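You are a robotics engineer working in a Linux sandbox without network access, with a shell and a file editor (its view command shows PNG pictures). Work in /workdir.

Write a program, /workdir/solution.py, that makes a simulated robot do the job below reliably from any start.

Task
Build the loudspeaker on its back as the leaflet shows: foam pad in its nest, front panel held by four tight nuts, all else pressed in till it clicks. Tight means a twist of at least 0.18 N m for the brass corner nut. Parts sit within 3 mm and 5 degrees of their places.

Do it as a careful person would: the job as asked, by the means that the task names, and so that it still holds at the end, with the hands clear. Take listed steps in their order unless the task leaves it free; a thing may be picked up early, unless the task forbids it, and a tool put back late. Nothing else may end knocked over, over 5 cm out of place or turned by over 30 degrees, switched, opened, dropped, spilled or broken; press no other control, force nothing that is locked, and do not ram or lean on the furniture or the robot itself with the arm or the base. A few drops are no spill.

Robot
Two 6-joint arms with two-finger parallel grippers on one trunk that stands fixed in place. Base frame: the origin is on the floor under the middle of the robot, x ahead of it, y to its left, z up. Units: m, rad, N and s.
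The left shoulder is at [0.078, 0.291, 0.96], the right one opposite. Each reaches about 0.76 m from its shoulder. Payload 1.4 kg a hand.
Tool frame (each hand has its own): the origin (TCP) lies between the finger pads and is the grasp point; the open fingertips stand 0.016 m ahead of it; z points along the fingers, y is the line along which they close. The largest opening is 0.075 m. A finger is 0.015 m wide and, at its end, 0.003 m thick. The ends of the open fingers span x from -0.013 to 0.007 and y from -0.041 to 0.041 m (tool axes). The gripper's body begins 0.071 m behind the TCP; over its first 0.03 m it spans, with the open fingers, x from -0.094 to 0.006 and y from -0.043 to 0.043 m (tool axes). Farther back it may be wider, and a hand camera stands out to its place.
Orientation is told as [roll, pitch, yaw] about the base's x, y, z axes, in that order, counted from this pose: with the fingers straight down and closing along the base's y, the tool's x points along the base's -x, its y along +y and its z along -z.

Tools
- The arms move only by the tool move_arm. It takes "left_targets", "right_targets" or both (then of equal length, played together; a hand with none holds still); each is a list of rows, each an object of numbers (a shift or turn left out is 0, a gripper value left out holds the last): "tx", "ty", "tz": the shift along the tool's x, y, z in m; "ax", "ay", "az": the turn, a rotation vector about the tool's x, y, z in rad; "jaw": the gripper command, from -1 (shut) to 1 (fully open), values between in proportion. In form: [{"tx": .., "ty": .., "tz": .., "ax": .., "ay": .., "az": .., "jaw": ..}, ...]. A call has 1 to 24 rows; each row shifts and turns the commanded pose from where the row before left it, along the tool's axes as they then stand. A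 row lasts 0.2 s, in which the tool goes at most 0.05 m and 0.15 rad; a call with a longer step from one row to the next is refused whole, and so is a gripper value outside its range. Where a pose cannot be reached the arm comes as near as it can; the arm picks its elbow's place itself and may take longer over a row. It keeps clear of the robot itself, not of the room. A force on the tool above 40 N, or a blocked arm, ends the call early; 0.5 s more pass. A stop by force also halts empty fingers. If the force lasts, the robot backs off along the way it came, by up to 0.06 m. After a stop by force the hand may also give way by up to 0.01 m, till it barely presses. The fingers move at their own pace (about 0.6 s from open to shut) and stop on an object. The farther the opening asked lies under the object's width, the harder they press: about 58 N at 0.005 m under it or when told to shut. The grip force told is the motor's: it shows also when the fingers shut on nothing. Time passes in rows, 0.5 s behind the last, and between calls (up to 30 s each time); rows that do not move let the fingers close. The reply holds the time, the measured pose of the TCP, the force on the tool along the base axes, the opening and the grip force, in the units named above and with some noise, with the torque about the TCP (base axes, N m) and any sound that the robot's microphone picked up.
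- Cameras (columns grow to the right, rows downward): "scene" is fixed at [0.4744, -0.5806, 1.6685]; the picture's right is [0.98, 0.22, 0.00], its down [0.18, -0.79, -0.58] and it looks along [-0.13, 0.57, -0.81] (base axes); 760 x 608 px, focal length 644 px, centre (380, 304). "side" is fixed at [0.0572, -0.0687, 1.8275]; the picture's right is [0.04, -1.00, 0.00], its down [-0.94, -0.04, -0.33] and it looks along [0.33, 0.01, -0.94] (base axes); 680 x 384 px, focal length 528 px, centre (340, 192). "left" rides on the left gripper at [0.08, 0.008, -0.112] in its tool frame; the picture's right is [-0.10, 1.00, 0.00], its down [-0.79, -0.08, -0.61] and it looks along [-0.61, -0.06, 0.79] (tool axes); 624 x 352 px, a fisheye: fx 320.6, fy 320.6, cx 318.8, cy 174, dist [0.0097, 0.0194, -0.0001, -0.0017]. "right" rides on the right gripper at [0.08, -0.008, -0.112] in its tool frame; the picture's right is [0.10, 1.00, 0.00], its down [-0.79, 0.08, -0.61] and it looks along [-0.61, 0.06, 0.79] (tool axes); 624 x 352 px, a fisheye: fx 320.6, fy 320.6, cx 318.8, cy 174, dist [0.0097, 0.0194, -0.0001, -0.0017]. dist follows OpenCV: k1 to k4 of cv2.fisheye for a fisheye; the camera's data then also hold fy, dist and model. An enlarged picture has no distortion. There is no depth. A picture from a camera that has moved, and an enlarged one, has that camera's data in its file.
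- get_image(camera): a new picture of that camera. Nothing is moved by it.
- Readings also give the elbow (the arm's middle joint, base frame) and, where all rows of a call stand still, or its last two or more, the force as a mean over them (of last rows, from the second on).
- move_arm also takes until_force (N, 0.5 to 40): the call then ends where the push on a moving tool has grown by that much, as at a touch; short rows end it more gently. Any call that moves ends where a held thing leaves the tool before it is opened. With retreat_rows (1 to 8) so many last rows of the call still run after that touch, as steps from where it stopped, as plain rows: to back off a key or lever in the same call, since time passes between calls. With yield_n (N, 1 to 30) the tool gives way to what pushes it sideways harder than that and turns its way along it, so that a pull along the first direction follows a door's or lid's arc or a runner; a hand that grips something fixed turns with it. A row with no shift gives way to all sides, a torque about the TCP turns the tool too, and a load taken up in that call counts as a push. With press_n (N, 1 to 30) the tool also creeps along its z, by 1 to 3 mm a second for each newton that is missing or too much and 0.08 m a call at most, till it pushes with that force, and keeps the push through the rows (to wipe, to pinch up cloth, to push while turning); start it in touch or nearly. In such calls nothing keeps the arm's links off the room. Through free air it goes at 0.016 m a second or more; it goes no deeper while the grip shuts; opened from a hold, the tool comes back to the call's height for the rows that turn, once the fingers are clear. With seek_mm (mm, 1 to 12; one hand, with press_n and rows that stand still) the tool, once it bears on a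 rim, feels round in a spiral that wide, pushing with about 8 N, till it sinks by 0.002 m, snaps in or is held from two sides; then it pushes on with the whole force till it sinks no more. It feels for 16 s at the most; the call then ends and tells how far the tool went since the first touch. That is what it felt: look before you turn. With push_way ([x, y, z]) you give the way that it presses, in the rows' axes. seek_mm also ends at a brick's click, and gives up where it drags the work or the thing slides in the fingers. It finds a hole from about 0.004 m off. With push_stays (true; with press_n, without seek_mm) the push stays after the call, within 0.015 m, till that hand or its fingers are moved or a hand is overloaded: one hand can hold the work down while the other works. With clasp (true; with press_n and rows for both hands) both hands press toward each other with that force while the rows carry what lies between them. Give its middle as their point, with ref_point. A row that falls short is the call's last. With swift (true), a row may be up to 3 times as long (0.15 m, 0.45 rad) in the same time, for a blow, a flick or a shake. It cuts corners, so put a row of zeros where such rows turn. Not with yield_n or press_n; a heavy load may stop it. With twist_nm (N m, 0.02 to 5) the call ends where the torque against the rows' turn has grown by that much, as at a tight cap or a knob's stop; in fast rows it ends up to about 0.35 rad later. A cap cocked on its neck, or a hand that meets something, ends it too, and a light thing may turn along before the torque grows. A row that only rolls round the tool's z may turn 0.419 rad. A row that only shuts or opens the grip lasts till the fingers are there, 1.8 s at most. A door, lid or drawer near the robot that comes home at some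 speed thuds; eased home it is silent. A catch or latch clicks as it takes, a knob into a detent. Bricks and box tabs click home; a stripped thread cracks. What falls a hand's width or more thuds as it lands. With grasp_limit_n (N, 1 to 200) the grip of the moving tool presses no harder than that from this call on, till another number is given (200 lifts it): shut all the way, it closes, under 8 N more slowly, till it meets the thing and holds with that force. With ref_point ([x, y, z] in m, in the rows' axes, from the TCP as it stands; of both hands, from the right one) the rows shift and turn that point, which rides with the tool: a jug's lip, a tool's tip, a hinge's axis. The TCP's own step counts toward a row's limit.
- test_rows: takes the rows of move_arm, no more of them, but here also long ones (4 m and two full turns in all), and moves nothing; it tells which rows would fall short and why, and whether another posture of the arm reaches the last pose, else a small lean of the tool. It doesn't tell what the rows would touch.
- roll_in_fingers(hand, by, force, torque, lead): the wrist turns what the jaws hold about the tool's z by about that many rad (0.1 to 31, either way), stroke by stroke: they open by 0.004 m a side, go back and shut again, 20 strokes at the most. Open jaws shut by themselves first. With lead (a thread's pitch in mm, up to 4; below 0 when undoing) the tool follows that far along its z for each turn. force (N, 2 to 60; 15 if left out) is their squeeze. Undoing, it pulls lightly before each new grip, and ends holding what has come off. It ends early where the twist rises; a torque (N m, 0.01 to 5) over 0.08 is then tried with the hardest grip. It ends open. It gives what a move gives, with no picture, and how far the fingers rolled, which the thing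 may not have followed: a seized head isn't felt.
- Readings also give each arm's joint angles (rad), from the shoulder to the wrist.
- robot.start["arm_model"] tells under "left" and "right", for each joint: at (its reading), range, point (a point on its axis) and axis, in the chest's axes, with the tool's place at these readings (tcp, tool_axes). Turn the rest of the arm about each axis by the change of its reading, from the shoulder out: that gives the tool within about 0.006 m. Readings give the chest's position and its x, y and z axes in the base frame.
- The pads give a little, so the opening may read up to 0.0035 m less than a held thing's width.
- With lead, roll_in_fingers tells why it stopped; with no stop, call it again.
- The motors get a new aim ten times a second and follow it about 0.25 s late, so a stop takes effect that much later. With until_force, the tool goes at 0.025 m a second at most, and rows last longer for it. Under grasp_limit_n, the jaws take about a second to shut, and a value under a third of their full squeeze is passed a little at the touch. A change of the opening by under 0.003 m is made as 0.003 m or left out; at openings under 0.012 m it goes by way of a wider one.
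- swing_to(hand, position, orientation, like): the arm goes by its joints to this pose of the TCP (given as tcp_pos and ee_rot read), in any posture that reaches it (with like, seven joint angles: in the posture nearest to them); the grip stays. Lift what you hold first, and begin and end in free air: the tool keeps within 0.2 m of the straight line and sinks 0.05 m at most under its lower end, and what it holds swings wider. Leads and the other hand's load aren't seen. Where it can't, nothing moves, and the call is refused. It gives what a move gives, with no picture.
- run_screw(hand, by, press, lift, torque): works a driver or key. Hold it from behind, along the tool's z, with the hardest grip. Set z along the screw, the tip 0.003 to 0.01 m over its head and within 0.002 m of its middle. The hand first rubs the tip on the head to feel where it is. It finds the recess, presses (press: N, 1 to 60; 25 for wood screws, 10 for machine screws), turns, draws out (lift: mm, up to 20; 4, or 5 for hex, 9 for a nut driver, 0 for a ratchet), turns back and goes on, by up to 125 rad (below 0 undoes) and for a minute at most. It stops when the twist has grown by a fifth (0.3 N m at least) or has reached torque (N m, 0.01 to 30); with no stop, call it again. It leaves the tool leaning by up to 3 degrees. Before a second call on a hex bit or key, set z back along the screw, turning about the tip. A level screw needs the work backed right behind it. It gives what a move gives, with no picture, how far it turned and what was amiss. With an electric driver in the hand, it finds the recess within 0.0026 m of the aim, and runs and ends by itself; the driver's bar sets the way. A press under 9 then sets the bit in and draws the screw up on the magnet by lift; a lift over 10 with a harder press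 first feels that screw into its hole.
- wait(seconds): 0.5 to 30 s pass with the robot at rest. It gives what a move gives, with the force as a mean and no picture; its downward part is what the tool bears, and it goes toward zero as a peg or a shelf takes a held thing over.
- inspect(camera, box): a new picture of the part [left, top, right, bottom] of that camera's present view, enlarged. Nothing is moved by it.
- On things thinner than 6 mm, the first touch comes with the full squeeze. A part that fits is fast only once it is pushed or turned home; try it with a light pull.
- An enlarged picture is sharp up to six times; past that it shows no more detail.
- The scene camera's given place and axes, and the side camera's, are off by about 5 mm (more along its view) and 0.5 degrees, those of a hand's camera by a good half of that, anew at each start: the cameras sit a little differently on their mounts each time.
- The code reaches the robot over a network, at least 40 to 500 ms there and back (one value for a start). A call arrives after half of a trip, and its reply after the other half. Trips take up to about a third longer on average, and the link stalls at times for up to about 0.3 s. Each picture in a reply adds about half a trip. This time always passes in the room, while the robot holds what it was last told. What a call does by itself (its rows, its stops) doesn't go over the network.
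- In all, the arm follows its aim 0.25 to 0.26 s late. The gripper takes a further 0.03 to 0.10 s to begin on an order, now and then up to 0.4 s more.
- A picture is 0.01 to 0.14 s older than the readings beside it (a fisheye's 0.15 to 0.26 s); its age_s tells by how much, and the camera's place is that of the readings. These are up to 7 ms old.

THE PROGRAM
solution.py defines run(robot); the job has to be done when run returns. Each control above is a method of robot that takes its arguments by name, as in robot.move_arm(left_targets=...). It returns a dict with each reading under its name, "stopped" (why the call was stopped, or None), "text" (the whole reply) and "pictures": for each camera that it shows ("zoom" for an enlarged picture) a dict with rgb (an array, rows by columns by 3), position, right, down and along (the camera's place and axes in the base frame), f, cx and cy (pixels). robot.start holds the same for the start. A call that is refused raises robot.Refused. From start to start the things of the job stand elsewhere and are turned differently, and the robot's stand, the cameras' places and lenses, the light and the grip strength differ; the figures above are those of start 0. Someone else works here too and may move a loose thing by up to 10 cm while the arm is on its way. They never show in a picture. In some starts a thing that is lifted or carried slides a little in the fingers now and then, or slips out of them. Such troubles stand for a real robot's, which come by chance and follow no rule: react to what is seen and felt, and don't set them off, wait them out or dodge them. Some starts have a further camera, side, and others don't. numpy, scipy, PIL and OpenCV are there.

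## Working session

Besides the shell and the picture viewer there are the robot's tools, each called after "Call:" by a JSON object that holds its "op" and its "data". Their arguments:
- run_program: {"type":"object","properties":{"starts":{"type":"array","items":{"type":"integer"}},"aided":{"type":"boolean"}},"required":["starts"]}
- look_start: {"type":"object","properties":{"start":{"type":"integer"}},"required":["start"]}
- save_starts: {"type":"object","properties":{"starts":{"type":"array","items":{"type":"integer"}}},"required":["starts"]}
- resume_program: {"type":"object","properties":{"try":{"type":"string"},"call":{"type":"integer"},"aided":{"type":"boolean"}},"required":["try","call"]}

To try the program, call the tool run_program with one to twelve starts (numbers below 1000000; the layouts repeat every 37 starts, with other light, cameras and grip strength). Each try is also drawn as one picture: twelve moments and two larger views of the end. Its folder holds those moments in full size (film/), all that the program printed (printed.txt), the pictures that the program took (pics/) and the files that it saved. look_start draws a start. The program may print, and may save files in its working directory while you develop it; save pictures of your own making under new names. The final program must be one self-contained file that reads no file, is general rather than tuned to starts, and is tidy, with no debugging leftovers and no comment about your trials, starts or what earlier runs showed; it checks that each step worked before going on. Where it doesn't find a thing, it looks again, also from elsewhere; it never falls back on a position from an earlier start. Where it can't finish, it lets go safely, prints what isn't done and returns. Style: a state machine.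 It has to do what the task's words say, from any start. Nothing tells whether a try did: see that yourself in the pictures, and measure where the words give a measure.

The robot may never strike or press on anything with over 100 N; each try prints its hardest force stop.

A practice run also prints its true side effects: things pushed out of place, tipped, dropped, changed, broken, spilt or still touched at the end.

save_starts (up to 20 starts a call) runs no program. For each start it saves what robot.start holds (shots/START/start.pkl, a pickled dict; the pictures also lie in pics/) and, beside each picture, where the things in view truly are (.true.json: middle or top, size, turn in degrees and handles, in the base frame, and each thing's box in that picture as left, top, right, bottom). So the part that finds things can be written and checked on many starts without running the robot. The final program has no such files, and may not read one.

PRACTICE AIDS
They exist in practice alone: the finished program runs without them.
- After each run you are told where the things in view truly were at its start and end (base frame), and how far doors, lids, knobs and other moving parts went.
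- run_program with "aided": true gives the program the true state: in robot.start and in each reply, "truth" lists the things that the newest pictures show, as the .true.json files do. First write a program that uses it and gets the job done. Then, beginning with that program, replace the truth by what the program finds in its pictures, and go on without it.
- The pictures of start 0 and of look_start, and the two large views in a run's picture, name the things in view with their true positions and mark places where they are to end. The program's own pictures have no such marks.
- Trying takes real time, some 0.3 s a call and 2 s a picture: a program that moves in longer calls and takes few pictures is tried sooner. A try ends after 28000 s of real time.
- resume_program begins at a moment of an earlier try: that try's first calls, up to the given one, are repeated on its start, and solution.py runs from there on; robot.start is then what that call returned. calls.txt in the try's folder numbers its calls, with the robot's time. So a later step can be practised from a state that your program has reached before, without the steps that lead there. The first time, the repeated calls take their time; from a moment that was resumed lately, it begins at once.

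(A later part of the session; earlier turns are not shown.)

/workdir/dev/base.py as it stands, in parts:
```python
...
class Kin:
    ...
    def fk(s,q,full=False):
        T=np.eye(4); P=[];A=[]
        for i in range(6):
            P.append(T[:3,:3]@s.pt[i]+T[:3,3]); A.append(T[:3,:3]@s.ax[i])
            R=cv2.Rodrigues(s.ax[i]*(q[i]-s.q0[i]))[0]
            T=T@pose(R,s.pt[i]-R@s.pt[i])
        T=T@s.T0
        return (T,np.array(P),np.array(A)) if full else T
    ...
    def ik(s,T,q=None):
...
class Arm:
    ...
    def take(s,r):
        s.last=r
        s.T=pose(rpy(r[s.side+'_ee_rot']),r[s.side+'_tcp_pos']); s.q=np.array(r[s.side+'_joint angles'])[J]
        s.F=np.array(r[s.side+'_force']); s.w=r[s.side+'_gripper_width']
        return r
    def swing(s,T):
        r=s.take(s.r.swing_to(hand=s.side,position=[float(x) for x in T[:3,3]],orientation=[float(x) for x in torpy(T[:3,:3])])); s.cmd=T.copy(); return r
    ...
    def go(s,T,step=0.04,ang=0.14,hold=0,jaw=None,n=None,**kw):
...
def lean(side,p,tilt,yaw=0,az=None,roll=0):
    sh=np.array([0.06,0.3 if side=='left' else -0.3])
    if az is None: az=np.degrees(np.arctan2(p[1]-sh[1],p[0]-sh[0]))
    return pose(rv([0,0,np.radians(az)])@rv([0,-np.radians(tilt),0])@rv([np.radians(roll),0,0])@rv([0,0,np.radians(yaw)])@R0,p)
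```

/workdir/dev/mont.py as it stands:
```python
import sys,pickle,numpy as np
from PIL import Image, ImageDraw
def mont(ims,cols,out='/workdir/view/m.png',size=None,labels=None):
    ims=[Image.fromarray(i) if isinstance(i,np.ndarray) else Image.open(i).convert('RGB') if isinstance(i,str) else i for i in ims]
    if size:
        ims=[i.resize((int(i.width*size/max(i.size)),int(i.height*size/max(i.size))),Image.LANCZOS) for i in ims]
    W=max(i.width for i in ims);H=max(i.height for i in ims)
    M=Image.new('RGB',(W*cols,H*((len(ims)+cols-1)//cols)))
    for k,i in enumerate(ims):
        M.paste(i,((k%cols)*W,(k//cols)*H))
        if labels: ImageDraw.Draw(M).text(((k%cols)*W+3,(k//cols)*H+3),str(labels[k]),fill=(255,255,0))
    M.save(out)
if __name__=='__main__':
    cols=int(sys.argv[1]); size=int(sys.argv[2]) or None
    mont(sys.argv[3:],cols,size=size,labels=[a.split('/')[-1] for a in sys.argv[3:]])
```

View /workdir/view/a.png

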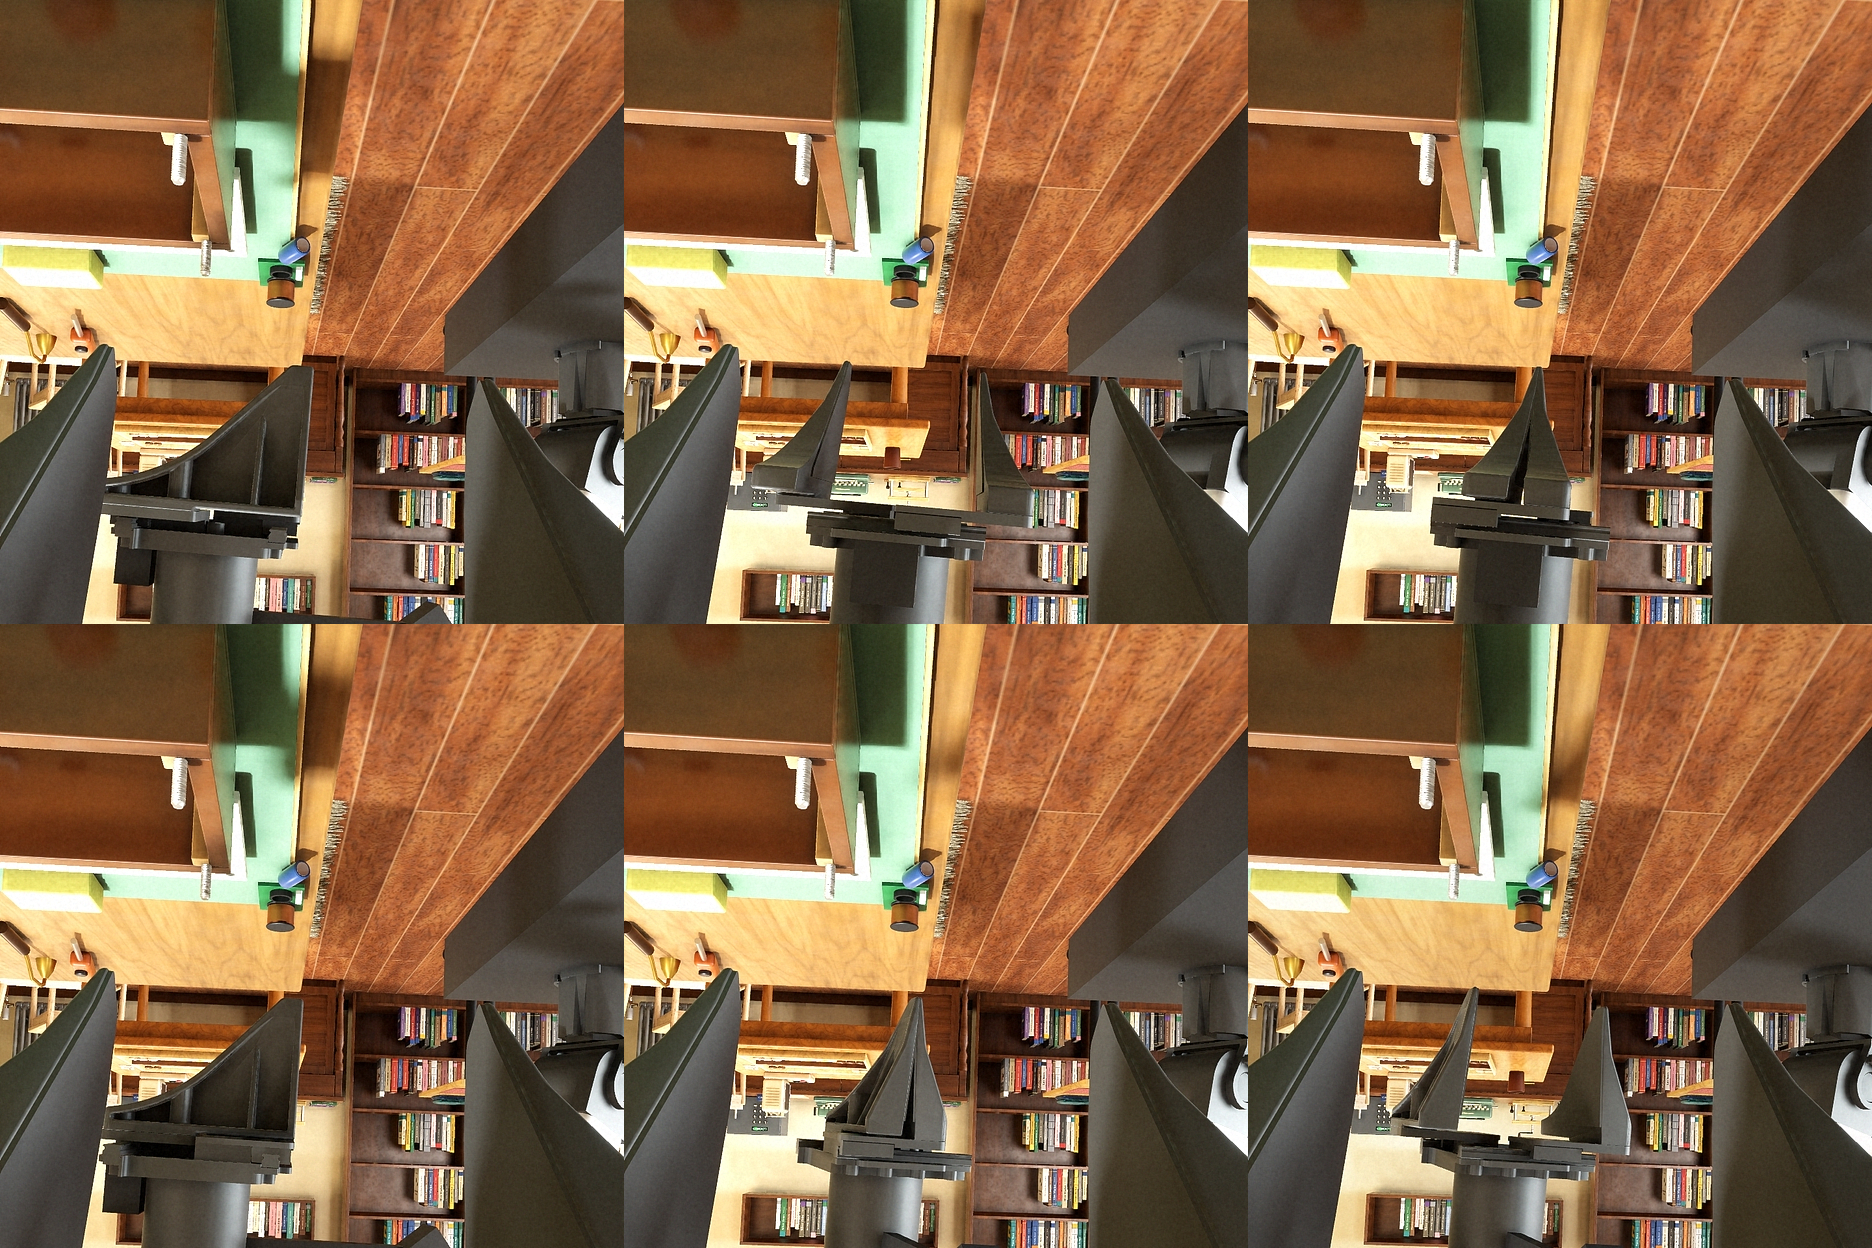

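View /workdir/view/b.png

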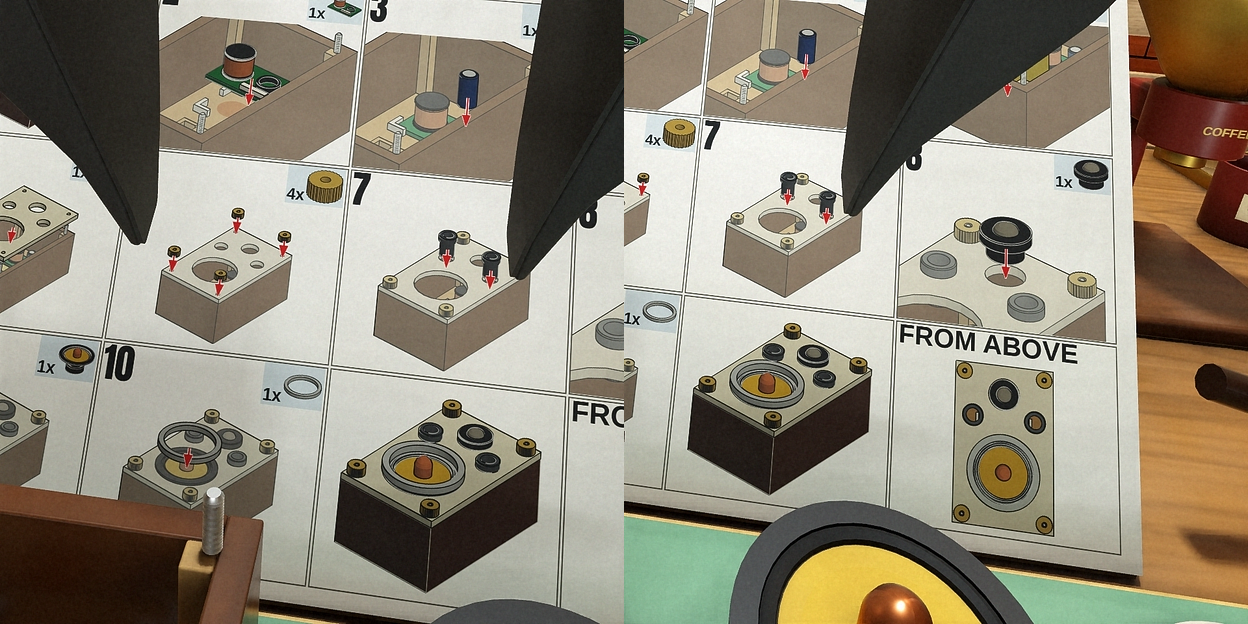

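```bash
cd /workdir; python3 - <<'EOF'
import sys,glob,json; sys.path.insert(0,'/workdir/dev')
from mont import *
d=pickle.load(open('runs/005_start0/data.pkl','rb'))
mont([d[i]['pic']['rgb'] for i in (2,17)],2,'view/a.png')
def ray(c,u,v):
    r=np.array(c['right'])*(u-c['cx'])/c['f']+np.array(c['down'])*(v-c['cy'])/c['f']+np.array(c['along']); return np.array(c['position']),r/np.linalg.norm(r)
a=json.load(open('runs/002_start0/pics/009_zoom.json'));b=json.load(open('runs/002_start0/pics/011_zoom.json'))
pts={'studFL':((262,27),(708,149)),'studFR':((421,32),(678,409)),'studNL':((236,284),(172,53)),'studNR':((405,291),(107,299)),
'FL':((249,25),(737,165)),'FR':((440,33),(703,482)),'NL':((220,309),(142,60)),'NR':((425,318),(62,358)),'orange':((325,141),(528,369)),'clipFL':((295,105),(609,323)),'clipNL':((292,171),(466,298)),'nestFL':((300,201),(399,302))}
for k,(p,q) in pts.items():
    A=np.zeros((3,3));B=np.zeros(3)
    for c,x in((a,p),(b,q)):
        o,r=ray(c,*x);M=np.eye(3)-np.outer(r,r);A+=M;B+=M@o
    print(k,np.round((np.linalg.solve(A,B)-[0.476,0.044,0.771])*1000,1))
EOF
```

```text
studFL [109.   61.8  83.9]
studFR [107.8 -54.7  86.8]
studNL [-88.3  63.   83.6]
studNR [-89.5 -53.3  86.2]
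FL [123.   75.9  60.9]
FR [121.  -67.   63.7]
NL [-100.5   75.9   62. ]
NR [-101.9  -67.2   65.9]
orange [ 63.9  21.3 -13.5]
clipFL [91.6 46.4 -9.1]
clipNL [35.8 44.6 -8. ]
nestFL [10.9 36.3 -7.1]
```

View /workdir/view/a.png

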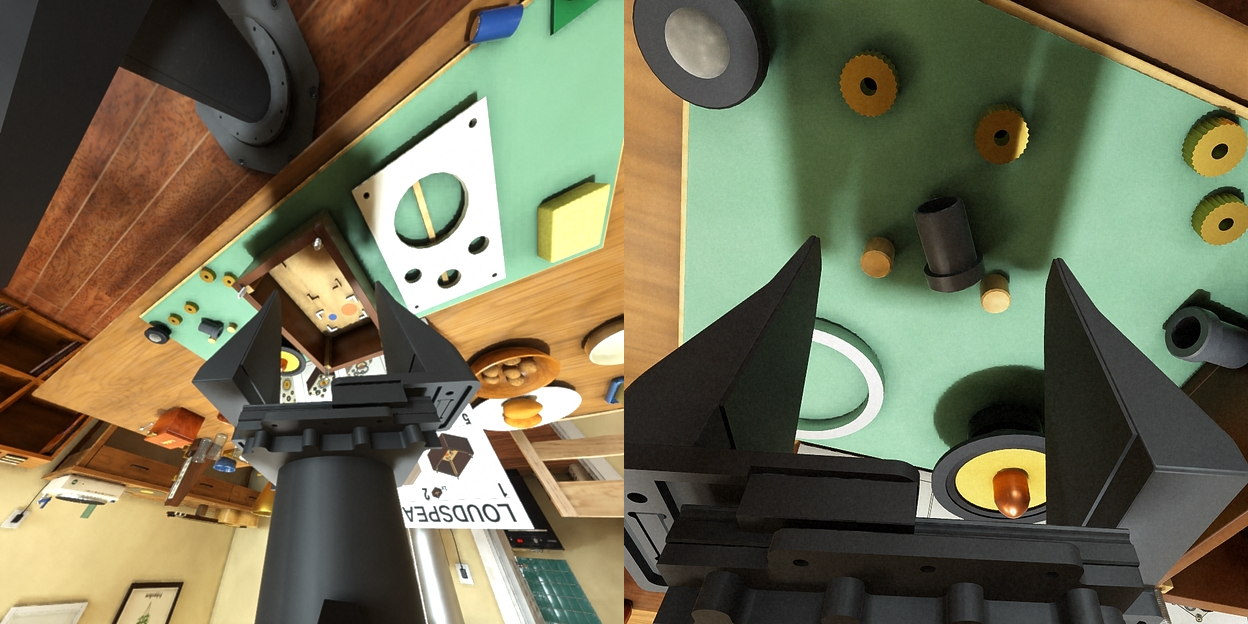

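```bash
cd /workdir; cat > solution.py <<'EOF'
import sys; sys.path.insert(0,'/workdir/dev')
from base import *
def run(robot):
    L=Arm(robot,'left')
    data=[]
    L.swing(lean('left',(0.50,0.3,0.93),20))
    qc,_=L.k.ik(L.cmd,L.q)
    print(qc)
    def step(q,tag,hold=0):
        r=L.go(L.k.fk(q),hold=hold)
        qm,_=L.k.ik(L.T,L.q)
        data.append((tag,r['time'],q.copy(),L.q.copy(),qm,L.F.copy(),np.array(r['left_ft_torque'])))
    sc=np.array([1,1,1,2,2,2.])
    # all joints together, triangle wave
    seq=list(range(0,13))+list(range(11,-13,-1))+list(range(-11,1))
    for i in seq: step(qc+sc*0.003*i,'tri')
    for k in range(4): 
        r=L.take(robot.wait(seconds=1.0)); data.append(('wait',r['time'],qc.copy(),L.q.copy(),L.k.ik(L.T,L.q)[0],L.F.copy(),np.array(r['left_ft_torque'])))
    for a in (0.05,-0.05,0.03,-0.03,0.02,-0.02,0.1,-0.1):
        step(qc+sc*a*np.array([1,-1,1,1,1,1]),'jump')
        for k in range(2):
            r=L.take(robot.wait(seconds=0.5)); data.append(('wait',r['time'],data[-1][2],L.q.copy(),L.k.ik(L.T,L.q)[0],L.F.copy(),np.array(r['left_ft_torque'])))
    pickle.dump((qc,data),open('data.pkl','wb'))
EOF
```

```text
(no output)
```

Call:
{"op": "run_program", "data": {"starts": [0,3]}}

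```text
start 0: the program ran to its end; ended at 71 s after 78 calls; force stops 0; side effects: none; picture: runs/007_start0/film.png
truly, at the start (base frame, m): yellow foam pad middle [0.551, 0.369, 0.784], turned -90.0 degrees; cream front panel middle [0.476, 0.222, 0.789], turned -90.0 degrees; green crossover board middle [0.337, 0.389, 0.785], turned -90.0 degrees; blue capacitor middle [0.326, 0.311, 0.779], turned 12.0 degrees; brass corner nut middle [0.371, -0.086, 0.776], turned -90.0 degrees; brass corner nut middle [0.344, -0.112, 0.776], turned -170.0 degrees; brass corner nut middle [0.371, -0.202, 0.776], turned -90.0 degrees; brass corner nut middle [0.371, -0.26, 0.776], turned -90.0 degrees; woofer middle [0.556, -0.116, 0.803], turned -90.0 degrees; silver trim ring middle [0.556, -0.256, 0.775], turned -90.0 degrees; tweeter middle [0.375, -0.319, 0.786], turned -124.0 degrees; grey port tube middle [0.424, -0.206, 0.785], turned -145.0 degrees; grey port tube middle [0.431, -0.047, 0.785], turned 86.0 degrees; speaker cabinet middle [0.476, 0.044, 0.823], turned -90.0 degrees; speaker work board middle [0.476, 0.044, 0.773], turned -90.0 degrees
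truly, at the end (base frame, m): yellow foam pad middle [0.551, 0.369, 0.784], turned -90.0 degrees; cream front panel middle [0.476, 0.222, 0.789], turned -90.0 degrees; green crossover board middle [0.337, 0.389, 0.785], turned -90.0 degrees; blue capacitor middle [0.326, 0.311, 0.779], turned 12.0 degrees; brass corner nut middle [0.371, -0.086, 0.776], turned -90.0 degrees; brass corner nut middle [0.344, -0.112, 0.776], turned -170.0 degrees; brass corner nut middle [0.371, -0.202, 0.776], turned -90.0 degrees; brass corner nut middle [0.371, -0.26, 0.776], turned -90.0 degrees; woofer middle [0.556, -0.116, 0.803], turned -90.0 degrees; silver trim ring middle [0.556, -0.256, 0.775], turned -90.0 degrees; tweeter middle [0.375, -0.319, 0.786], turned -124.0 degrees; grey port tube middle [0.424, -0.206, 0.785], turned -145.0 degrees; grey port tube middle [0.431, -0.047, 0.785], turned 86.0 degrees; whole walnut middle [0.819, 0.29, 0.779], turned -98.0 degrees; speaker cabinet middle [0.476, 0.044, 0.823], turned -90.0 degrees; whole walnut middle [0.846, 0.252, 0.78], turned -34.0 degrees
[1.06211994e-04 5.05547868e-01 1.38431122e+00 9.02657190e-01
 1.57075383e+00 1.48588087e-04]

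start 3: the program ran to its end; ended at 76 s after 78 calls; force stops 0; side effects: none; picture: runs/007_start3/film.png
truly, at the start (base frame, m): yellow foam pad middle [0.451, 0.319, 0.784], turned -90.0 degrees; cream front panel middle [0.376, 0.172, 0.789], turned -90.0 degrees; green crossover board middle [0.351, 0.365, 0.785], turned -125.0 degrees; blue capacitor middle [0.235, 0.19, 0.779], turned -96.0 degrees; brass corner nut middle [0.273, -0.112, 0.776], turned 5.0 degrees; brass corner nut middle [0.274, -0.177, 0.776], turned 151.0 degrees; brass corner nut middle [0.271, -0.252, 0.776], turned -90.0 degrees; brass corner nut middle [0.271, -0.31, 0.776], turned -90.0 degrees; woofer middle [0.456, -0.166, 0.803], turned -90.0 degrees; silver trim ring middle [0.456, -0.306, 0.775], turned -90.0 degrees; tweeter middle [0.338, -0.112, 0.786], turned 138.0 degrees; grey port tube middle [0.32, -0.359, 0.785], turned 28.0 degrees; grey port tube middle [0.296, -0.23, 0.785], turned 166.0 degrees; speaker cabinet middle [0.376, -0.006, 0.823], turned -90.0 degrees; speaker work board middle [0.376, -0.006, 0.773], turned -90.0 degrees; loudspeaker leaflet middle [0.632, -0.095, 0.893], turned -91.0 degrees
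truly, at the end (base frame, m): yellow foam pad middle [0.451, 0.319, 0.784], turned -90.0 degrees; cream front panel middle [0.376, 0.172, 0.789], turned -90.0 degrees; green crossover board middle [0.351, 0.365, 0.785], turned -125.0 degrees; blue capacitor middle [0.235, 0.19, 0.779], turned -96.0 degrees; brass corner nut middle [0.273, -0.112, 0.776], turned 5.0 degrees; brass corner nut middle [0.274, -0.177, 0.776], turned 151.0 degrees; brass corner nut middle [0.271, -0.252, 0.776], turned -90.0 degrees; brass corner nut middle [0.271, -0.31, 0.776], turned -90.0 degrees; woofer middle [0.456, -0.166, 0.803], turned -90.0 degrees; silver trim ring middle [0.456, -0.306, 0.775], turned -90.0 degrees; tweeter middle [0.338, -0.112, 0.786], turned 138.0 degrees; grey port tube middle [0.32, -0.359, 0.785], turned 28.0 degrees; grey port tube middle [0.296, -0.23, 0.785], turned 166.0 degrees; whole walnut middle [0.719, 0.24, 0.779], turned -98.0 degrees; whole walnut middle [0.765, 0.272, 0.779], turned 179.0 degrees; whole walnut middle [0.746, 0.202, 0.78], turned -34.0 degrees
[-4.86222697e-04  5.04823905e-01  1.38640222e+00  9.01255557e-01
  1.57069785e+00 -3.71546578e-04]
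```

```bash
cd /workdir; python3 - <<'EOF'
import glob,pickle,numpy as np
np.set_printoptions(linewidth=200,suppress=True,precision=1)
for f in sorted(glob.glob('runs/*'))[-2:]:
    qc,d=pickle.load(open(f+'/data.pkl','rb'))
    print(f,qc.round(2))
    for k,(tag,t,q,qr,qm,F,M) in enumerate(d):
        if f.endswith('3') and tag=='tri' and k%3: continue
        print(tag,t,' '.join('%4.0f'%x for x in (q-qc)*1000)[:19],'| q',' '.join('%6.1f'%x for x in (qm-qc)*1000),'| err',' '.join('%5.1f'%x for x in (q-qm)*1000),F,' '.join('%.2f'%x for x in M))
EOF
```

```text
runs/007_start0 [0.  0.5 1.4 0.9 1.6 0. ]
tri 1.9    0    0    0    0 | q  -10.3   -3.1   17.0   16.2    0.7    8.3 | err  10.3   3.1 -17.0 -16.2  -0.7  -8.3 [-3.  -0.1 -0.1] 0.00 0.02 0.00
tri 2.6    3    3    3    6 | q   -7.3   -3.9   18.4   13.6    1.7    8.2 | err  10.3   6.9 -15.4  -7.6   4.3  -2.2 [-1.7  0.1 -0.4] 0.00 0.00 0.04
tri 3.4    6    6    6   12 | q   -3.9   -2.4   15.5   17.0    3.2    9.6 | err   9.9   8.4  -9.5  -5.0   8.8   2.4 [-0.2  1.  -0.1] -0.03 0.02 -0.01
tri 4.2    9    9    9   18 | q   -3.3   -2.8   16.4   16.4    4.4   10.2 | err  12.3  11.8  -7.4   1.6  13.6   7.8 [-1.1  0.4  0.5] -0.02 0.05 0.00
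tri 5.0   12   12   12   24 | q    1.2   -3.0   18.0   15.2   12.8   11.6 | err  10.8  15.0  -6.0   8.8  11.2  12.4 [-1.6  0.7 -0.4] 0.00 0.01 0.01
tri 5.7   15   15   15   30 | q    4.6   -3.7   18.7   15.4   17.8   17.7 | err  10.4  18.7  -3.7  14.6  12.2  12.3 [-0.7  0.9  0.2] 0.00 -0.05 -0.02
tri 6.5   18   18   18   36 | q   10.3   -3.1   17.7   15.9   24.6   25.9 | err   7.7  21.1   0.3  20.1  11.4  10.1 [-0.9  0.3  0. ] 0.01 -0.03 -0.05
tri 7.3   21   21   21   42 | q   12.6   -1.7   17.0   18.7   32.8   30.0 | err   8.4  22.7   4.0  23.3   9.2  12.0 [-1.3  0.   0.9] -0.02 0.01 -0.04
tri 8.1   24   24   24   48 | q   13.9    0.1   18.5   22.6   36.2   35.2 | err  10.1  23.9   5.5  25.4  11.8  12.8 [-0.5  1.   0.1] 0.00 -0.01 -0.02
tri 8.8   27   27   27   54 | q   16.8    3.9   17.7   32.0   43.1   42.9 | err  10.2  23.1   9.3  22.0  10.9  11.1 [1.1 0.3 1.2] -0.03 0.03 -0.03
tri 9.6   30   30   30   60 | q   21.6   11.4   19.3   41.4   47.2   49.6 | err   8.4  18.6  10.7  18.6  12.8  10.4 [-0.6  0.8  0.1] 0.02 -0.05 -0.06
tri 10.4   33   33   33   66 | q   25.0   12.3   20.2   52.2   54.2   56.0 | err   8.0  20.7  12.8  13.8  11.8  10.0 [-0.6  0.2  0.7] 0.01 -0.03 -0.04
tri 11.2   36   36   36   72 | q   30.0   14.0   22.1   59.3   60.4   63.0 | err   6.0  22.0  13.9  12.7  11.6   9.0 [ 0.9 -0.5  1. ] -0.04 -0.01 -0.02
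tri 11.9   33   33   33   66 | q   29.5   14.3   21.5   59.5   60.3   62.5 | err   3.5  18.7  11.5   6.5   5.7   3.5 [0.7 0.1 0.2] -0.02 0.00 -0.03
tri 12.7   30   30   30   60 | q   29.0   14.3   21.2   59.8   60.2   62.0 | err   1.0  15.7   8.8   0.2  -0.2  -2.0 [-0.3  0.1  0.5] -0.01 -0.03 0.01
tri 13.5   27   27   27   54 | q   27.8   14.4   20.2   60.5   57.9   60.8 | err  -0.8  12.6   6.8  -6.5  -3.9  -6.8 [0.3 0.4 1. ] -0.01 0.04 -0.01
tri 14.3   24   24   24   48 | q   24.1   13.5   20.4   60.1   56.0   61.1 | err  -0.1  10.5   3.6 -12.1  -8.0 -13.1 [ 0.8 -0.2  1. ] 0.02 0.04 0.00
tri 15.0   21   21   21   42 | q   23.7   13.7   19.6   56.3   54.6   54.8 | err  -2.7   7.3   1.4 -14.3 -12.6 -12.8 [ 0.8 -0.4  0.1] 0.02 0.05 0.02
tri 15.8   18   18   18   36 | q   23.1   13.9   20.1   54.0   47.7   47.5 | err  -5.1   4.1  -2.1 -18.0 -11.7 -11.5 [ 0.9 -0.4  0.9] 0.00 0.00 0.02
tri 16.6   15   15   15   30 | q   23.0   12.8   21.2   49.6   40.4   45.4 | err  -8.0   2.2  -6.2 -19.6 -10.4 -15.4 [-0.6 -0.6 -0.8] 0.05 0.03 0.01
tri 17.4   12   12   12   24 | q   21.5   12.3   21.0   37.9   36.6   37.1 | err  -9.5  -0.3  -9.0 -13.9 -12.6 -13.1 [-0.4  0.5  0. ] -0.01 0.03 0.03
tri 18.1    9    9    9   18 | q   17.9   12.9   21.0   37.0   29.8   30.7 | err  -8.9  -3.9 -12.0 -19.0 -11.8 -12.7 [-0.7 -0.3 -0.1] 0.02 0.04 0.01
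tri 18.9    6    6    6   12 | q   17.8   12.5   19.8   31.4   26.8   26.7 | err -11.8  -6.5 -13.8 -19.4 -14.8 -14.7 [-0.3 -0.8 -1.2] 0.02 -0.03 0.07
tri 19.7    3    3    3    6 | q   10.8   13.2   13.4   29.8   18.0   19.9 | err  -7.8 -10.2 -10.4 -23.8 -12.0 -13.9 [-0.9 -1.2 -0.4] -0.02 0.07 0.05
tri 20.4    0    0    0    0 | q   10.6   12.6   14.3   19.3   15.2   10.1 | err -10.6 -12.6 -14.3 -19.3 -15.2 -10.1 [-0.1 -0.3 -0.5] -0.03 0.02 0.04
tri 21.2   -3   -3   -3   -6 | q    6.8   12.6   14.4    8.1    6.2    3.7 | err  -9.8 -15.6 -17.4 -14.1 -12.2  -9.7 [-1.1 -0.8 -1. ] 0.04 0.04 0.05
tri 22.0   -6   -6   -6  -12 | q    0.3   10.7   17.3    1.1   -2.5   -1.6 | err  -6.3 -16.7 -23.3 -13.1  -9.5 -10.4 [-0.9  0.  -1. ] -0.01 0.07 0.03
tri 22.8   -9   -9   -9  -18 | q    0.6   11.4    8.0   -0.4   -3.8   -2.2 | err  -9.6 -20.4 -17.0 -17.6 -14.2 -15.8 [ 0.6 -0.3 -0.7] 0.02 0.02 0.02
tri 23.6  -12  -12  -12  -24 | q   -2.0   12.0    7.5   -7.3  -11.3   -6.6 | err -10.0 -24.0 -19.5 -16.7 -12.7 -17.4 [ 0.2 -1.1 -1. ] 0.01 0.03 0.01
tri 24.3  -15  -15  -15  -30 | q   -6.0   10.4    9.4  -17.5  -18.1  -17.0 | err  -9.0 -25.4 -24.4 -12.5 -11.9 -13.0 [ 1.1  0.5 -1.1] 0.03 0.00 0.07
tri 25.1  -18  -18  -18  -36 | q   -7.6    9.4    0.2  -23.0  -25.7  -23.0 | err -10.4 -27.4 -18.2 -13.0 -10.3 -13.0 [ 0.9  0.  -0.2] 0.00 0.02 0.00
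tri 25.9  -21  -21  -21  -42 | q  -10.7    7.6   -1.5  -28.4  -27.5  -29.5 | err -10.3 -28.6 -19.5 -13.6 -14.5 -12.5 [ 1.6 -0.3 -0.9] 0.03 0.00 0.00
tri 26.7  -24  -24  -24  -48 | q  -15.8    3.8   -0.2  -33.5  -36.6  -34.2 | err  -8.2 -27.8 -23.8 -14.5 -11.4 -13.8 [-0.5 -0.8 -1.7] -0.01 0.05 0.06
tri 27.5  -27  -27  -27  -54 | q  -18.8    3.2  -11.9  -32.9  -43.2  -36.8 | err  -8.2 -30.2 -15.1 -21.1 -10.8 -17.2 [-0.2  0.1 -0.5] 0.00 0.05 0.02
tri 28.3  -30  -30  -30  -60 | q  -19.7    3.3  -16.7  -36.9  -43.7  -46.7 | err -10.3 -33.3 -13.3 -23.1 -16.3 -13.3 [-0.2 -0.1 -2. ] 0.04 0.02 0.02
tri 29.1  -33  -33  -33  -66 | q  -25.0   -0.2  -18.5  -43.9  -54.1  -55.0 | err  -8.0 -32.8 -14.5 -22.1 -11.9 -11.0 [ 0.6 -0.9 -1.2] 0.00 0.04 0.02
tri 29.9  -36  -36  -36  -72 | q  -29.4   -8.3  -17.4  -60.4  -61.1  -60.2 | err  -6.6 -27.7 -18.6 -11.6 -10.9 -11.8 [ 1.1 -0.8  0.3] 0.04 0.06 0.03
tri 30.6  -33  -33  -33  -66 | q  -28.3  -11.7  -15.0  -63.6  -59.3  -60.1 | err  -4.7 -21.3 -18.0  -2.4  -6.7  -5.9 [ 0.1 -1.   0.1] 0.02 -0.01 0.06
tri 31.4  -30  -30  -30  -60 | q  -27.9   -9.7  -18.0  -60.5  -59.4  -60.6 | err  -2.1 -20.3 -12.0   0.5  -0.6   0.6 [2.  0.1 0.2] 0.01 0.03 0.04
tri 32.2  -27  -27  -27  -54 | q  -26.7   -9.2  -16.4  -62.7  -58.9  -59.6 | err  -0.3 -17.8 -10.6   8.7   4.9   5.6 [ 0.7  1.  -1.4] -0.01 0.00 -0.03
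tri 32.9  -24  -24  -24  -48 | q  -26.5   -9.6  -15.4  -63.3  -58.8  -59.3 | err   2.5 -14.4  -8.6  15.3  10.8  11.3 [-0.6 -0.3 -0.2] 0.03 -0.03 -0.05
tri 33.7  -21  -21  -21  -42 | q  -23.8   -8.2  -17.6  -61.0  -51.3  -54.2 | err   2.8 -12.8  -3.4  19.0   9.3  12.2 [-0.6 -0.1 -0.4] -0.05 -0.02 -0.01
tri 34.5  -18  -18  -18  -36 | q  -22.7   -8.6  -17.4  -58.4  -45.2  -47.8 | err   4.7  -9.4  -0.6  22.4   9.2  11.8 [ 3.2 -0.3  0.1] 0.00 -0.02 -0.01
tri 35.2  -15  -15  -15  -30 | q  -23.1   -9.4  -15.8  -52.4  -42.3  -40.2 | err   8.1  -5.6   0.8  22.4  12.3  10.2 [1.  0.2 0.5] -0.02 -0.02 -0.03
tri 36.0  -12  -12  -12  -24 | q  -20.5   -6.4  -20.5  -38.1  -33.7  -38.0 | err   8.5  -5.6   8.5  14.1   9.7  14.0 [ 0.7 -0.1  0.6] 0.01 -0.03 -0.05
tri 36.8   -9   -9   -9  -18 | q  -20.2   -8.5  -15.7  -38.0  -32.5  -33.1 | err  11.2  -0.5   6.7  20.0  14.5  15.1 [1.6 0.  0.7] -0.02 -0.02 0.00
tri 37.6   -6   -6   -6  -12 | q  -14.9   -7.4  -17.2  -28.8  -23.3  -26.5 | err   8.9   1.4  11.2  16.8  11.3  14.5 [ 0.6 -0.2  0.4] -0.01 -0.06 -0.06
tri 38.4   -3   -3   -3   -6 | q  -13.0   -7.6  -16.8  -24.2  -16.7  -23.1 | err  10.0   4.6  13.8  18.2  10.7  17.1 [ 0.2 -0.2  0.8] 0.00 -0.07 0.00
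tri 39.1    0    0    0    0 | q   -8.2   -6.6  -15.0  -18.3   -8.8   -9.4 | err   8.2   6.6  15.0  18.3   8.8   9.4 [-0.8  0.4  1.8] -0.02 0.00 -0.03
wait 40.7    0    0    0    0 | q   -9.0   -7.2  -12.7  -18.9  -10.2  -10.2 | err   9.0   7.2  12.7  18.9  10.2  10.2 [0.4 0.2 1.4] 0.01 -0.06 -0.03
wait 42.3    0    0    0    0 | q   -9.0   -7.2  -12.7  -18.9  -10.2  -10.2 | err   9.0   7.2  12.7  18.9  10.2  10.2 [1.7 0.5 0.9] -0.02 0.01 -0.03
wait 43.8    0    0    0    0 | q   -9.0   -7.2  -12.7  -18.9  -10.2  -10.2 | err   9.0   7.2  12.7  18.9  10.2  10.2 [0.2 1.  0. ] -0.01 0.00 -0.05
wait 45.4    0    0    0    0 | q   -9.0   -7.2  -12.7  -18.9  -10.2  -10.2 | err   9.0   7.2  12.7  18.9  10.2  10.2 [0.  0.5 1.1] -0.01 -0.04 -0.04
jump 46.2   50  -50   50  100 | q   39.5   -9.9   39.6   66.3   68.0   65.4 | err  10.5 -40.1  10.4  33.7  32.0  34.6 [2.5 0.1 0.1] -0.01 -0.05 -0.02
wait 47.2   50  -50   50  100 | q   39.9  -19.6   40.8   79.2   86.4   83.4 | err  10.1 -30.4   9.2  20.8  13.6  16.6 [2.4 0.  0.3] -0.02 -0.02 -0.02
wait 48.3   50  -50   50  100 | q   39.9  -20.0   41.4   79.0   86.4   83.4 | err  10.1 -30.0   8.6  21.0  13.6  16.6 [2.3 0.5 0.5] -0.01 -0.03 -0.05
jump 49.4  -50   50  -50 -100 | q  -52.0   32.5  -52.0  -66.5  -79.0  -83.5 | err   2.0  17.5   2.0 -33.5 -21.0 -16.5 [-3.8 -0.4 -0.7] 0.01 0.03 0.02
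wait 50.4  -50   50  -50 -100 | q  -52.2   32.7  -51.8  -70.1  -93.6  -94.4 | err   2.2  17.3   1.8 -29.9  -6.4  -5.6 [-3.  -1.1 -0.3] 0.02 0.07 -0.01
wait 51.5  -50   50  -50 -100 | q  -52.2   32.7  -51.8  -70.1  -93.6  -94.4 | err   2.2  17.3   1.8 -29.9  -6.4  -5.6 [-2.7  0.  -0.9] 0.01 0.01 0.02
jump 52.5   30  -30   30   60 | q   21.6   10.8    6.0   39.9   28.1   23.5 | err   8.4 -40.8  24.0  20.1  31.9  36.5 [ 3.3 -1.1 -0.2] 0.04 -0.04 -0.01
wait 53.5   30  -30   30   60 | q   21.4    0.5    8.4   46.8   45.3   40.6 | err   8.6 -30.5  21.6  13.2  14.7  19.4 [3.1 0.1 1.1] -0.01 -0.03 0.00
wait 54.6   30  -30   30   60 | q   21.4    0.5    8.4   46.8   45.3   40.6 | err   8.6 -30.5  21.6  13.2  14.7  19.4 [ 3.   0.2 -0.2] 0.01 0.02 -0.04
jump 55.6  -30   30  -30  -60 | q  -21.7   10.5  -24.9  -28.7  -30.8  -35.8 | err  -8.3  19.5  -5.1 -31.3 -29.2 -24.2 [-2.7  0.   0. ] -0.03 0.02 0.04
wait 56.6  -30   30  -30  -60 | q  -22.9   11.0  -22.4  -46.8  -46.8  -50.4 | err  -7.1  19.0  -7.6 -13.2 -13.2  -9.6 [-2.8 -0.8 -1. ] 0.00 0.00 0.01
wait 57.7  -30   30  -30  -60 | q  -22.7   11.0  -22.4  -46.8  -46.7  -50.2 | err  -7.3  19.0  -7.6 -13.2 -13.3  -9.8 [-2.4 -0.5 -0.4] 0.01 0.05 0.06
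jump 58.6   20  -20   20   40 | q    8.5    8.0   13.6    9.7   18.8   14.7 | err  11.5 -28.0   6.4  30.3  21.2  25.3 [3.2 0.1 0.6] 0.02 0.00 -0.04
wait 59.7   20  -20   20   40 | q    9.6   10.8    9.1   21.0   32.7   27.2 | err  10.4 -30.8  10.9  19.0   7.3  12.8 [ 1.8  0.  -0.4] -0.02 0.00 -0.02
wait 60.8   20  -20   20   40 | q    9.6   10.8    9.1   21.0   32.7   27.2 | err  10.4 -30.8  10.9  19.0   7.3  12.8 [3.6 0.9 0.3] 0.00 -0.02 -0.05
jump 61.8  -20   20  -20  -40 | q  -15.9   11.2   -4.6  -16.0  -27.8  -26.1 | err  -4.1   8.8 -15.4 -24.0 -12.2 -13.9 [-2.4 -1.  -0.3] -0.02 0.00 0.01
wait 62.8  -20   20  -20  -40 | q  -15.6   11.0   -5.4  -16.7  -31.2  -32.4 | err  -4.4   9.0 -14.6 -23.3  -8.8  -7.6 [-2.1  0.5 -0.4] 0.03 0.02 0.02
wait 63.9  -20   20  -20  -40 | q  -15.6   11.0   -5.4  -16.7  -31.2  -32.4 | err  -4.4   9.0 -14.6 -23.3  -8.8  -7.6 [-1.7 -0.4 -0.6] -0.02 0.02 0.01
jump 65.1  100 -100  100  200 | q   95.9  -79.8   90.3  167.7  169.3  170.0 | err   4.1 -20.2   9.7  32.3  30.7  30.0 [2.2 0.6 1.5] -0.02 -0.05 -0.01
wait 66.1  100 -100  100  200 | q   95.6  -81.8   95.0  188.5  188.0  189.9 | err   4.4 -18.2   5.0  11.5  12.0  10.1 [ 1.7 -0.4  0.4] -0.03 -0.01 -0.01
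wait 67.2  100 -100  100  200 | q   95.6  -81.8   95.0  188.5  188.0  189.9 | err   4.4 -18.2   5.0  11.5  12.0  10.1 [ 1.5 -0.6  0.9] -0.01 -0.03 -0.06
jump 68.7 -100  100 -100 -200 | q  -97.2   76.6  -77.6 -176.9 -170.4 -179.1 | err  -2.8  23.4 -22.4 -23.1 -29.6 -20.9 [-2.8 -0.5 -1.1] 0.05 0.03 0.04
wait 69.7 -100  100 -100 -200 | q  -97.6   76.1  -77.2 -185.0 -187.7 -190.7 | err  -2.4  23.9 -22.8 -15.0 -12.3  -9.3 [-2.4  0.4 -0.6] 0.01 0.08 0.01
wait 70.8 -100  100 -100 -200 | q  -97.6   76.1  -77.2 -185.0 -187.7 -190.7 | err  -2.4  23.9 -22.8 -15.0 -12.3  -9.3 [-3.5 -0.5 -0.5] 0.00 0.07 0.03
runs/007_start3 [-0.   0.5  1.4  0.9  1.6 -0. ]
tri 2.2    0    0    0    0 | q   -5.9  -13.2  -15.6   13.0   10.4   14.1 | err   5.9  13.2  15.6 -13.0 -10.4 -14.1 [1.  0.  0.8] -0.03 0.04 0.04
tri 4.6    9    9    9   18 | q    2.4  -11.4   -5.1   11.7   14.7   15.4 | err   6.6  20.4  14.1   6.3   3.3   2.6 [0.  0.2 0.6] 0.00 0.00 0.04
tri 7.1   18   18   18   36 | q    9.8   -7.9    7.7   17.6   20.1   17.8 | err   8.2  25.9  10.3  18.4  15.9  18.2 [-0.7  0.5  1.1] -0.01 -0.06 -0.04
tri 9.8   27   27   27   54 | q   18.9   -0.1   17.5   34.7   36.8   35.3 | err   8.1  27.1   9.5  19.3  17.2  18.7 [0.1 0.1 0.9] -0.01 -0.05 -0.07
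tri 12.7   36   36   36   72 | q   28.2   10.7   26.9   54.4   59.4   58.2 | err   7.8  25.3   9.1  17.6  12.6  13.8 [-0.1 -0.9  0.9] -0.02 -0.03 -0.04
tri 15.1   27   27   27   54 | q   24.7   12.0   26.2   58.7   57.0   57.8 | err   2.3  15.0   0.8  -4.7  -3.0  -3.8 [-0.7  0.2  0.7] 0.02 0.00 0.00
tri 17.6   18   18   18   36 | q   22.4   12.8   22.9   50.7   52.7   50.6 | err  -4.4   5.2  -4.9 -14.7 -16.7 -14.6 [ 0.1 -0.7  0.1] 0.03 0.04 0.01
tri 20.2    9    9    9   18 | q   14.9    9.6   26.7   30.8   34.6   36.4 | err  -5.9  -0.6 -17.7 -12.8 -16.6 -18.4 [-1.2  0.2 -1.3] 0.01 0.04 0.03
tri 22.9    0    0    0    0 | q    7.9   12.1   15.2   18.0   16.5   14.2 | err  -7.9 -12.1 -15.2 -18.0 -16.5 -14.2 [ 0.4  0.2 -0.8] 0.02 0.03 0.06
tri 25.4   -9   -9   -9  -18 | q   -2.8   11.2    6.5    3.4   -3.9   -2.7 | err  -6.2 -20.2 -15.5 -21.4 -14.1 -15.3 [-1.  -0.9 -1.3] 0.02 0.04 0.06
tri 28.1  -18  -18  -18  -36 | q   -6.9    9.7    5.2  -23.5  -17.9  -15.9 | err -11.1 -27.7 -23.2 -12.5 -18.1 -20.1 [ 0.1 -0.1 -1.5] -0.01 -0.01 0.01
tri 30.5  -27  -27  -27  -54 | q  -21.7    3.7   -9.4  -37.0  -40.6  -37.6 | err  -5.3 -30.7 -17.6 -17.0 -13.4 -16.4 [ 0.  -0.1 -0.6] 0.03 0.02 0.02
tri 33.0  -36  -36  -36  -72 | q  -29.0   -2.0  -16.3  -51.2  -57.5  -54.8 | err  -7.0 -34.0 -19.7 -20.8 -14.5 -17.2 [ 0.1 -0.6 -1.7] 0.00 0.03 0.03
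tri 35.4  -27  -27  -27  -54 | q  -25.5   -6.1  -16.0  -59.5  -53.8  -55.9 | err  -1.5 -20.9 -11.0   5.5  -0.2   1.9 [ 1.9  0.5 -0.3] 0.01 0.01 0.00
tri 38.1  -18  -18  -18  -36 | q  -22.9   -6.4  -13.8  -53.0  -46.6  -50.0 | err   4.9 -11.6  -4.2  17.0  10.6  14.0 [ 0.2  0.5 -0.7] -0.01 -0.05 -0.04
tri 40.6   -9   -9   -9  -18 | q  -14.9   -5.2  -13.6  -37.3  -30.2  -33.0 | err   5.9  -3.8   4.6  19.3  12.2  15.0 [ 0.9 -0.4  0.3] -0.03 -0.06 -0.05
tri 43.0    0    0    0    0 | q   -7.7   -4.2  -12.5  -16.1  -15.2  -15.5 | err   7.7   4.2  12.5  16.1  15.2  15.5 [ 1.4 -0.6  0.6] -0.02 -0.02 -0.03
wait 44.6    0    0    0    0 | q   -8.0   -4.9  -10.5  -17.2  -15.3  -15.7 | err   8.0   4.9  10.5  17.2  15.3  15.7 [1.4 0.5 1.2] 0.01 0.02 -0.03
wait 46.3    0    0    0    0 | q   -8.0   -4.9  -10.5  -17.2  -15.3  -15.7 | err   8.0   4.9  10.5  17.2  15.3  15.7 [1.2 0.4 1.1] -0.01 -0.05 -0.03
wait 47.9    0    0    0    0 | q   -8.0   -4.9  -10.5  -17.2  -15.3  -15.7 | err   8.0   4.9  10.5  17.2  15.3  15.7 [ 1.5 -0.4  0.7] -0.02 -0.04 -0.02
wait 49.5    0    0    0    0 | q   -8.0   -4.9  -10.5  -17.2  -15.3  -15.7 | err   8.0   4.9  10.5  17.2  15.3  15.7 [1.3 1.2 0.9] -0.01 -0.01 -0.02
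jump 50.3   50  -50   50  100 | q   44.7  -13.6   37.9   70.5   64.7   67.5 | err   5.3 -36.4  12.1  29.5  35.3  32.5 [ 2.7 -1.4  0.3] 0.01 -0.06 -0.03
wait 51.4   50  -50   50  100 | q   46.6  -25.6   42.1   83.7   86.1   82.2 | err   3.4 -24.4   7.9  16.3  13.9  17.8 [ 3.5 -0.2  0.7] -0.03 0.00 -0.04
wait 52.5   50  -50   50  100 | q   46.6  -25.6   42.1   83.7   86.1   82.2 | err   3.4 -24.4   7.9  16.3  13.9  17.8 [ 3.5  1.2 -0.4] 0.00 -0.01 -0.02
jump 53.6  -50   50  -50 -100 | q  -49.5   31.9  -36.6  -67.2  -60.8  -66.2 | err  -0.5  18.1 -13.4 -32.8 -39.2 -33.8 [-2.3 -0.7 -1.1] -0.06 0.04 0.03
wait 54.8  -50   50  -50 -100 | q  -51.4   33.7  -37.4  -83.3  -88.0  -87.4 | err   1.4  16.3 -12.6 -16.7 -12.0 -12.6 [-2.5  0.2 -0.3] 0.00 0.00 0.04
wait 55.9  -50   50  -50 -100 | q  -51.4   33.7  -37.4  -83.3  -88.0  -87.4 | err   1.4  16.3 -12.6 -16.7 -12.0 -12.6 [-1.9 -0.3 -1.2] 0.05 0.04 0.05
jump 56.9   30  -30   30   60 | q   28.9    0.7   19.6   27.5   29.0   25.7 | err   1.1 -30.7  10.4  32.5  31.0  34.3 [ 3.3 -0.9  0.1] -0.01 -0.06 -0.04
wait 58.0   30  -30   30   60 | q   31.0   -1.0   17.0   51.0   49.0   48.1 | err  -1.0 -29.0  13.0   9.0  11.0  11.9 [2.  0.  0.5] -0.01 -0.05 -0.04
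wait 59.1   30  -30   30   60 | q   31.0   -1.0   17.0   51.0   49.0   48.1 | err  -1.0 -29.0  13.0   9.0  11.0  11.9 [2.5 0.  0. ] -0.02 -0.03 -0.06
jump 60.1  -30   30  -30  -60 | q  -26.1    1.9   -8.0  -33.0  -31.1  -34.4 | err  -3.9  28.1 -22.0 -27.0 -28.9 -25.6 [-2.3 -0.2 -0.7] 0.00 0.06 0.03
wait 61.3  -30   30  -30  -60 | q  -27.2    0.5   -5.2  -44.5  -46.3  -48.1 | err  -2.8  29.5 -24.8 -15.5 -13.7 -11.9 [-2.3  0.3 -0.4] 0.01 0.04 0.05
wait 62.4  -30   30  -30  -60 | q  -27.2    0.5   -5.2  -44.5  -46.3  -48.1 | err  -2.8  29.5 -24.8 -15.5 -13.7 -11.9 [-2.9  0.2  0.1] 0.02 0.03 0.05
jump 63.4   20  -20   20   40 | q   14.4   -0.7    6.7   17.2   12.3   15.5 | err   5.6 -19.3  13.3  22.8  27.7  24.5 [ 2.2 -0.3  0.7] -0.02 -0.07 -0.04
wait 64.5   20  -20   20   40 | q   14.7   -1.0    8.7   23.0   26.6   29.1 | err   5.3 -19.0  11.3  17.0  13.4  10.9 [ 4.  -0.5  0.8] -0.01 -0.01 -0.05
wait 65.6   20  -20   20   40 | q   14.7   -1.0    8.7   23.0   26.6   29.1 | err   5.3 -19.0  11.3  17.0  13.4  10.9 [ 3.   0.4 -0.1] -0.01 -0.05 -0.03
jump 66.4  -20   20  -20  -40 | q  -11.8    2.3   -0.4  -10.7  -13.8  -12.9 | err  -8.2  17.7 -19.6 -29.3 -26.2 -27.1 [-2.8  0.1 -0.7] -0.01 0.05 0.05
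wait 67.5  -20   20  -20  -40 | q  -14.4    2.7   -1.3  -23.9  -24.9  -22.8 | err  -5.6  17.3 -18.7 -16.1 -15.1 -17.2 [-2.5  1.   0.1] 0.01 0.02 0.04
wait 68.7  -20   20  -20  -40 | q  -14.4    2.7   -1.3  -23.9  -24.9  -22.8 | err  -5.6  17.3 -18.7 -16.1 -15.1 -17.2 [-2.1 -0.7 -0.1] 0.02 0.03 0.04
jump 69.9  100 -100  100  200 | q   99.2  -78.2   87.0  169.5  166.0  168.3 | err   0.8 -21.8  13.0  30.5  34.0  31.7 [2.4 0.2 0.3] -0.03 -0.04 -0.02
wait 71.0  100 -100  100  200 | q   99.3  -77.4   89.9  185.3  183.8  190.3 | err   0.7 -22.6  10.1  14.7  16.2   9.7 [ 2.3 -0.3  0.6] -0.02 -0.04 -0.04
wait 72.1  100 -100  100  200 | q   99.3  -77.4   89.9  185.3  183.8  190.3 | err   0.7 -22.6  10.1  14.7  16.2   9.7 [ 1.7 -0.5  0.6] 0.00 -0.02 -0.04
jump 73.5 -100  100 -100 -200 | q  -95.5   84.9  -86.2 -164.0 -153.0 -166.7 | err  -4.5  15.1 -13.8 -36.0 -47.0 -33.3 [-2.5 -0.1 -1.2] 0.00 0.05 0.01
wait 74.6 -100  100 -100 -200 | q  -96.6   84.8  -86.5 -180.6 -183.7 -182.5 | err  -3.4  15.2 -13.5 -19.4 -16.3 -17.5 [-3.  -0.4 -1.4] 0.01 0.06 0.03
wait 75.8 -100  100 -100 -200 | q  -96.6   84.8  -86.5 -180.6 -183.7 -182.5 | err  -3.4  15.2 -13.5 -19.4 -16.3 -17.5 [-2.7 -1.1 -0.1] -0.01 0.07 0.04
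```

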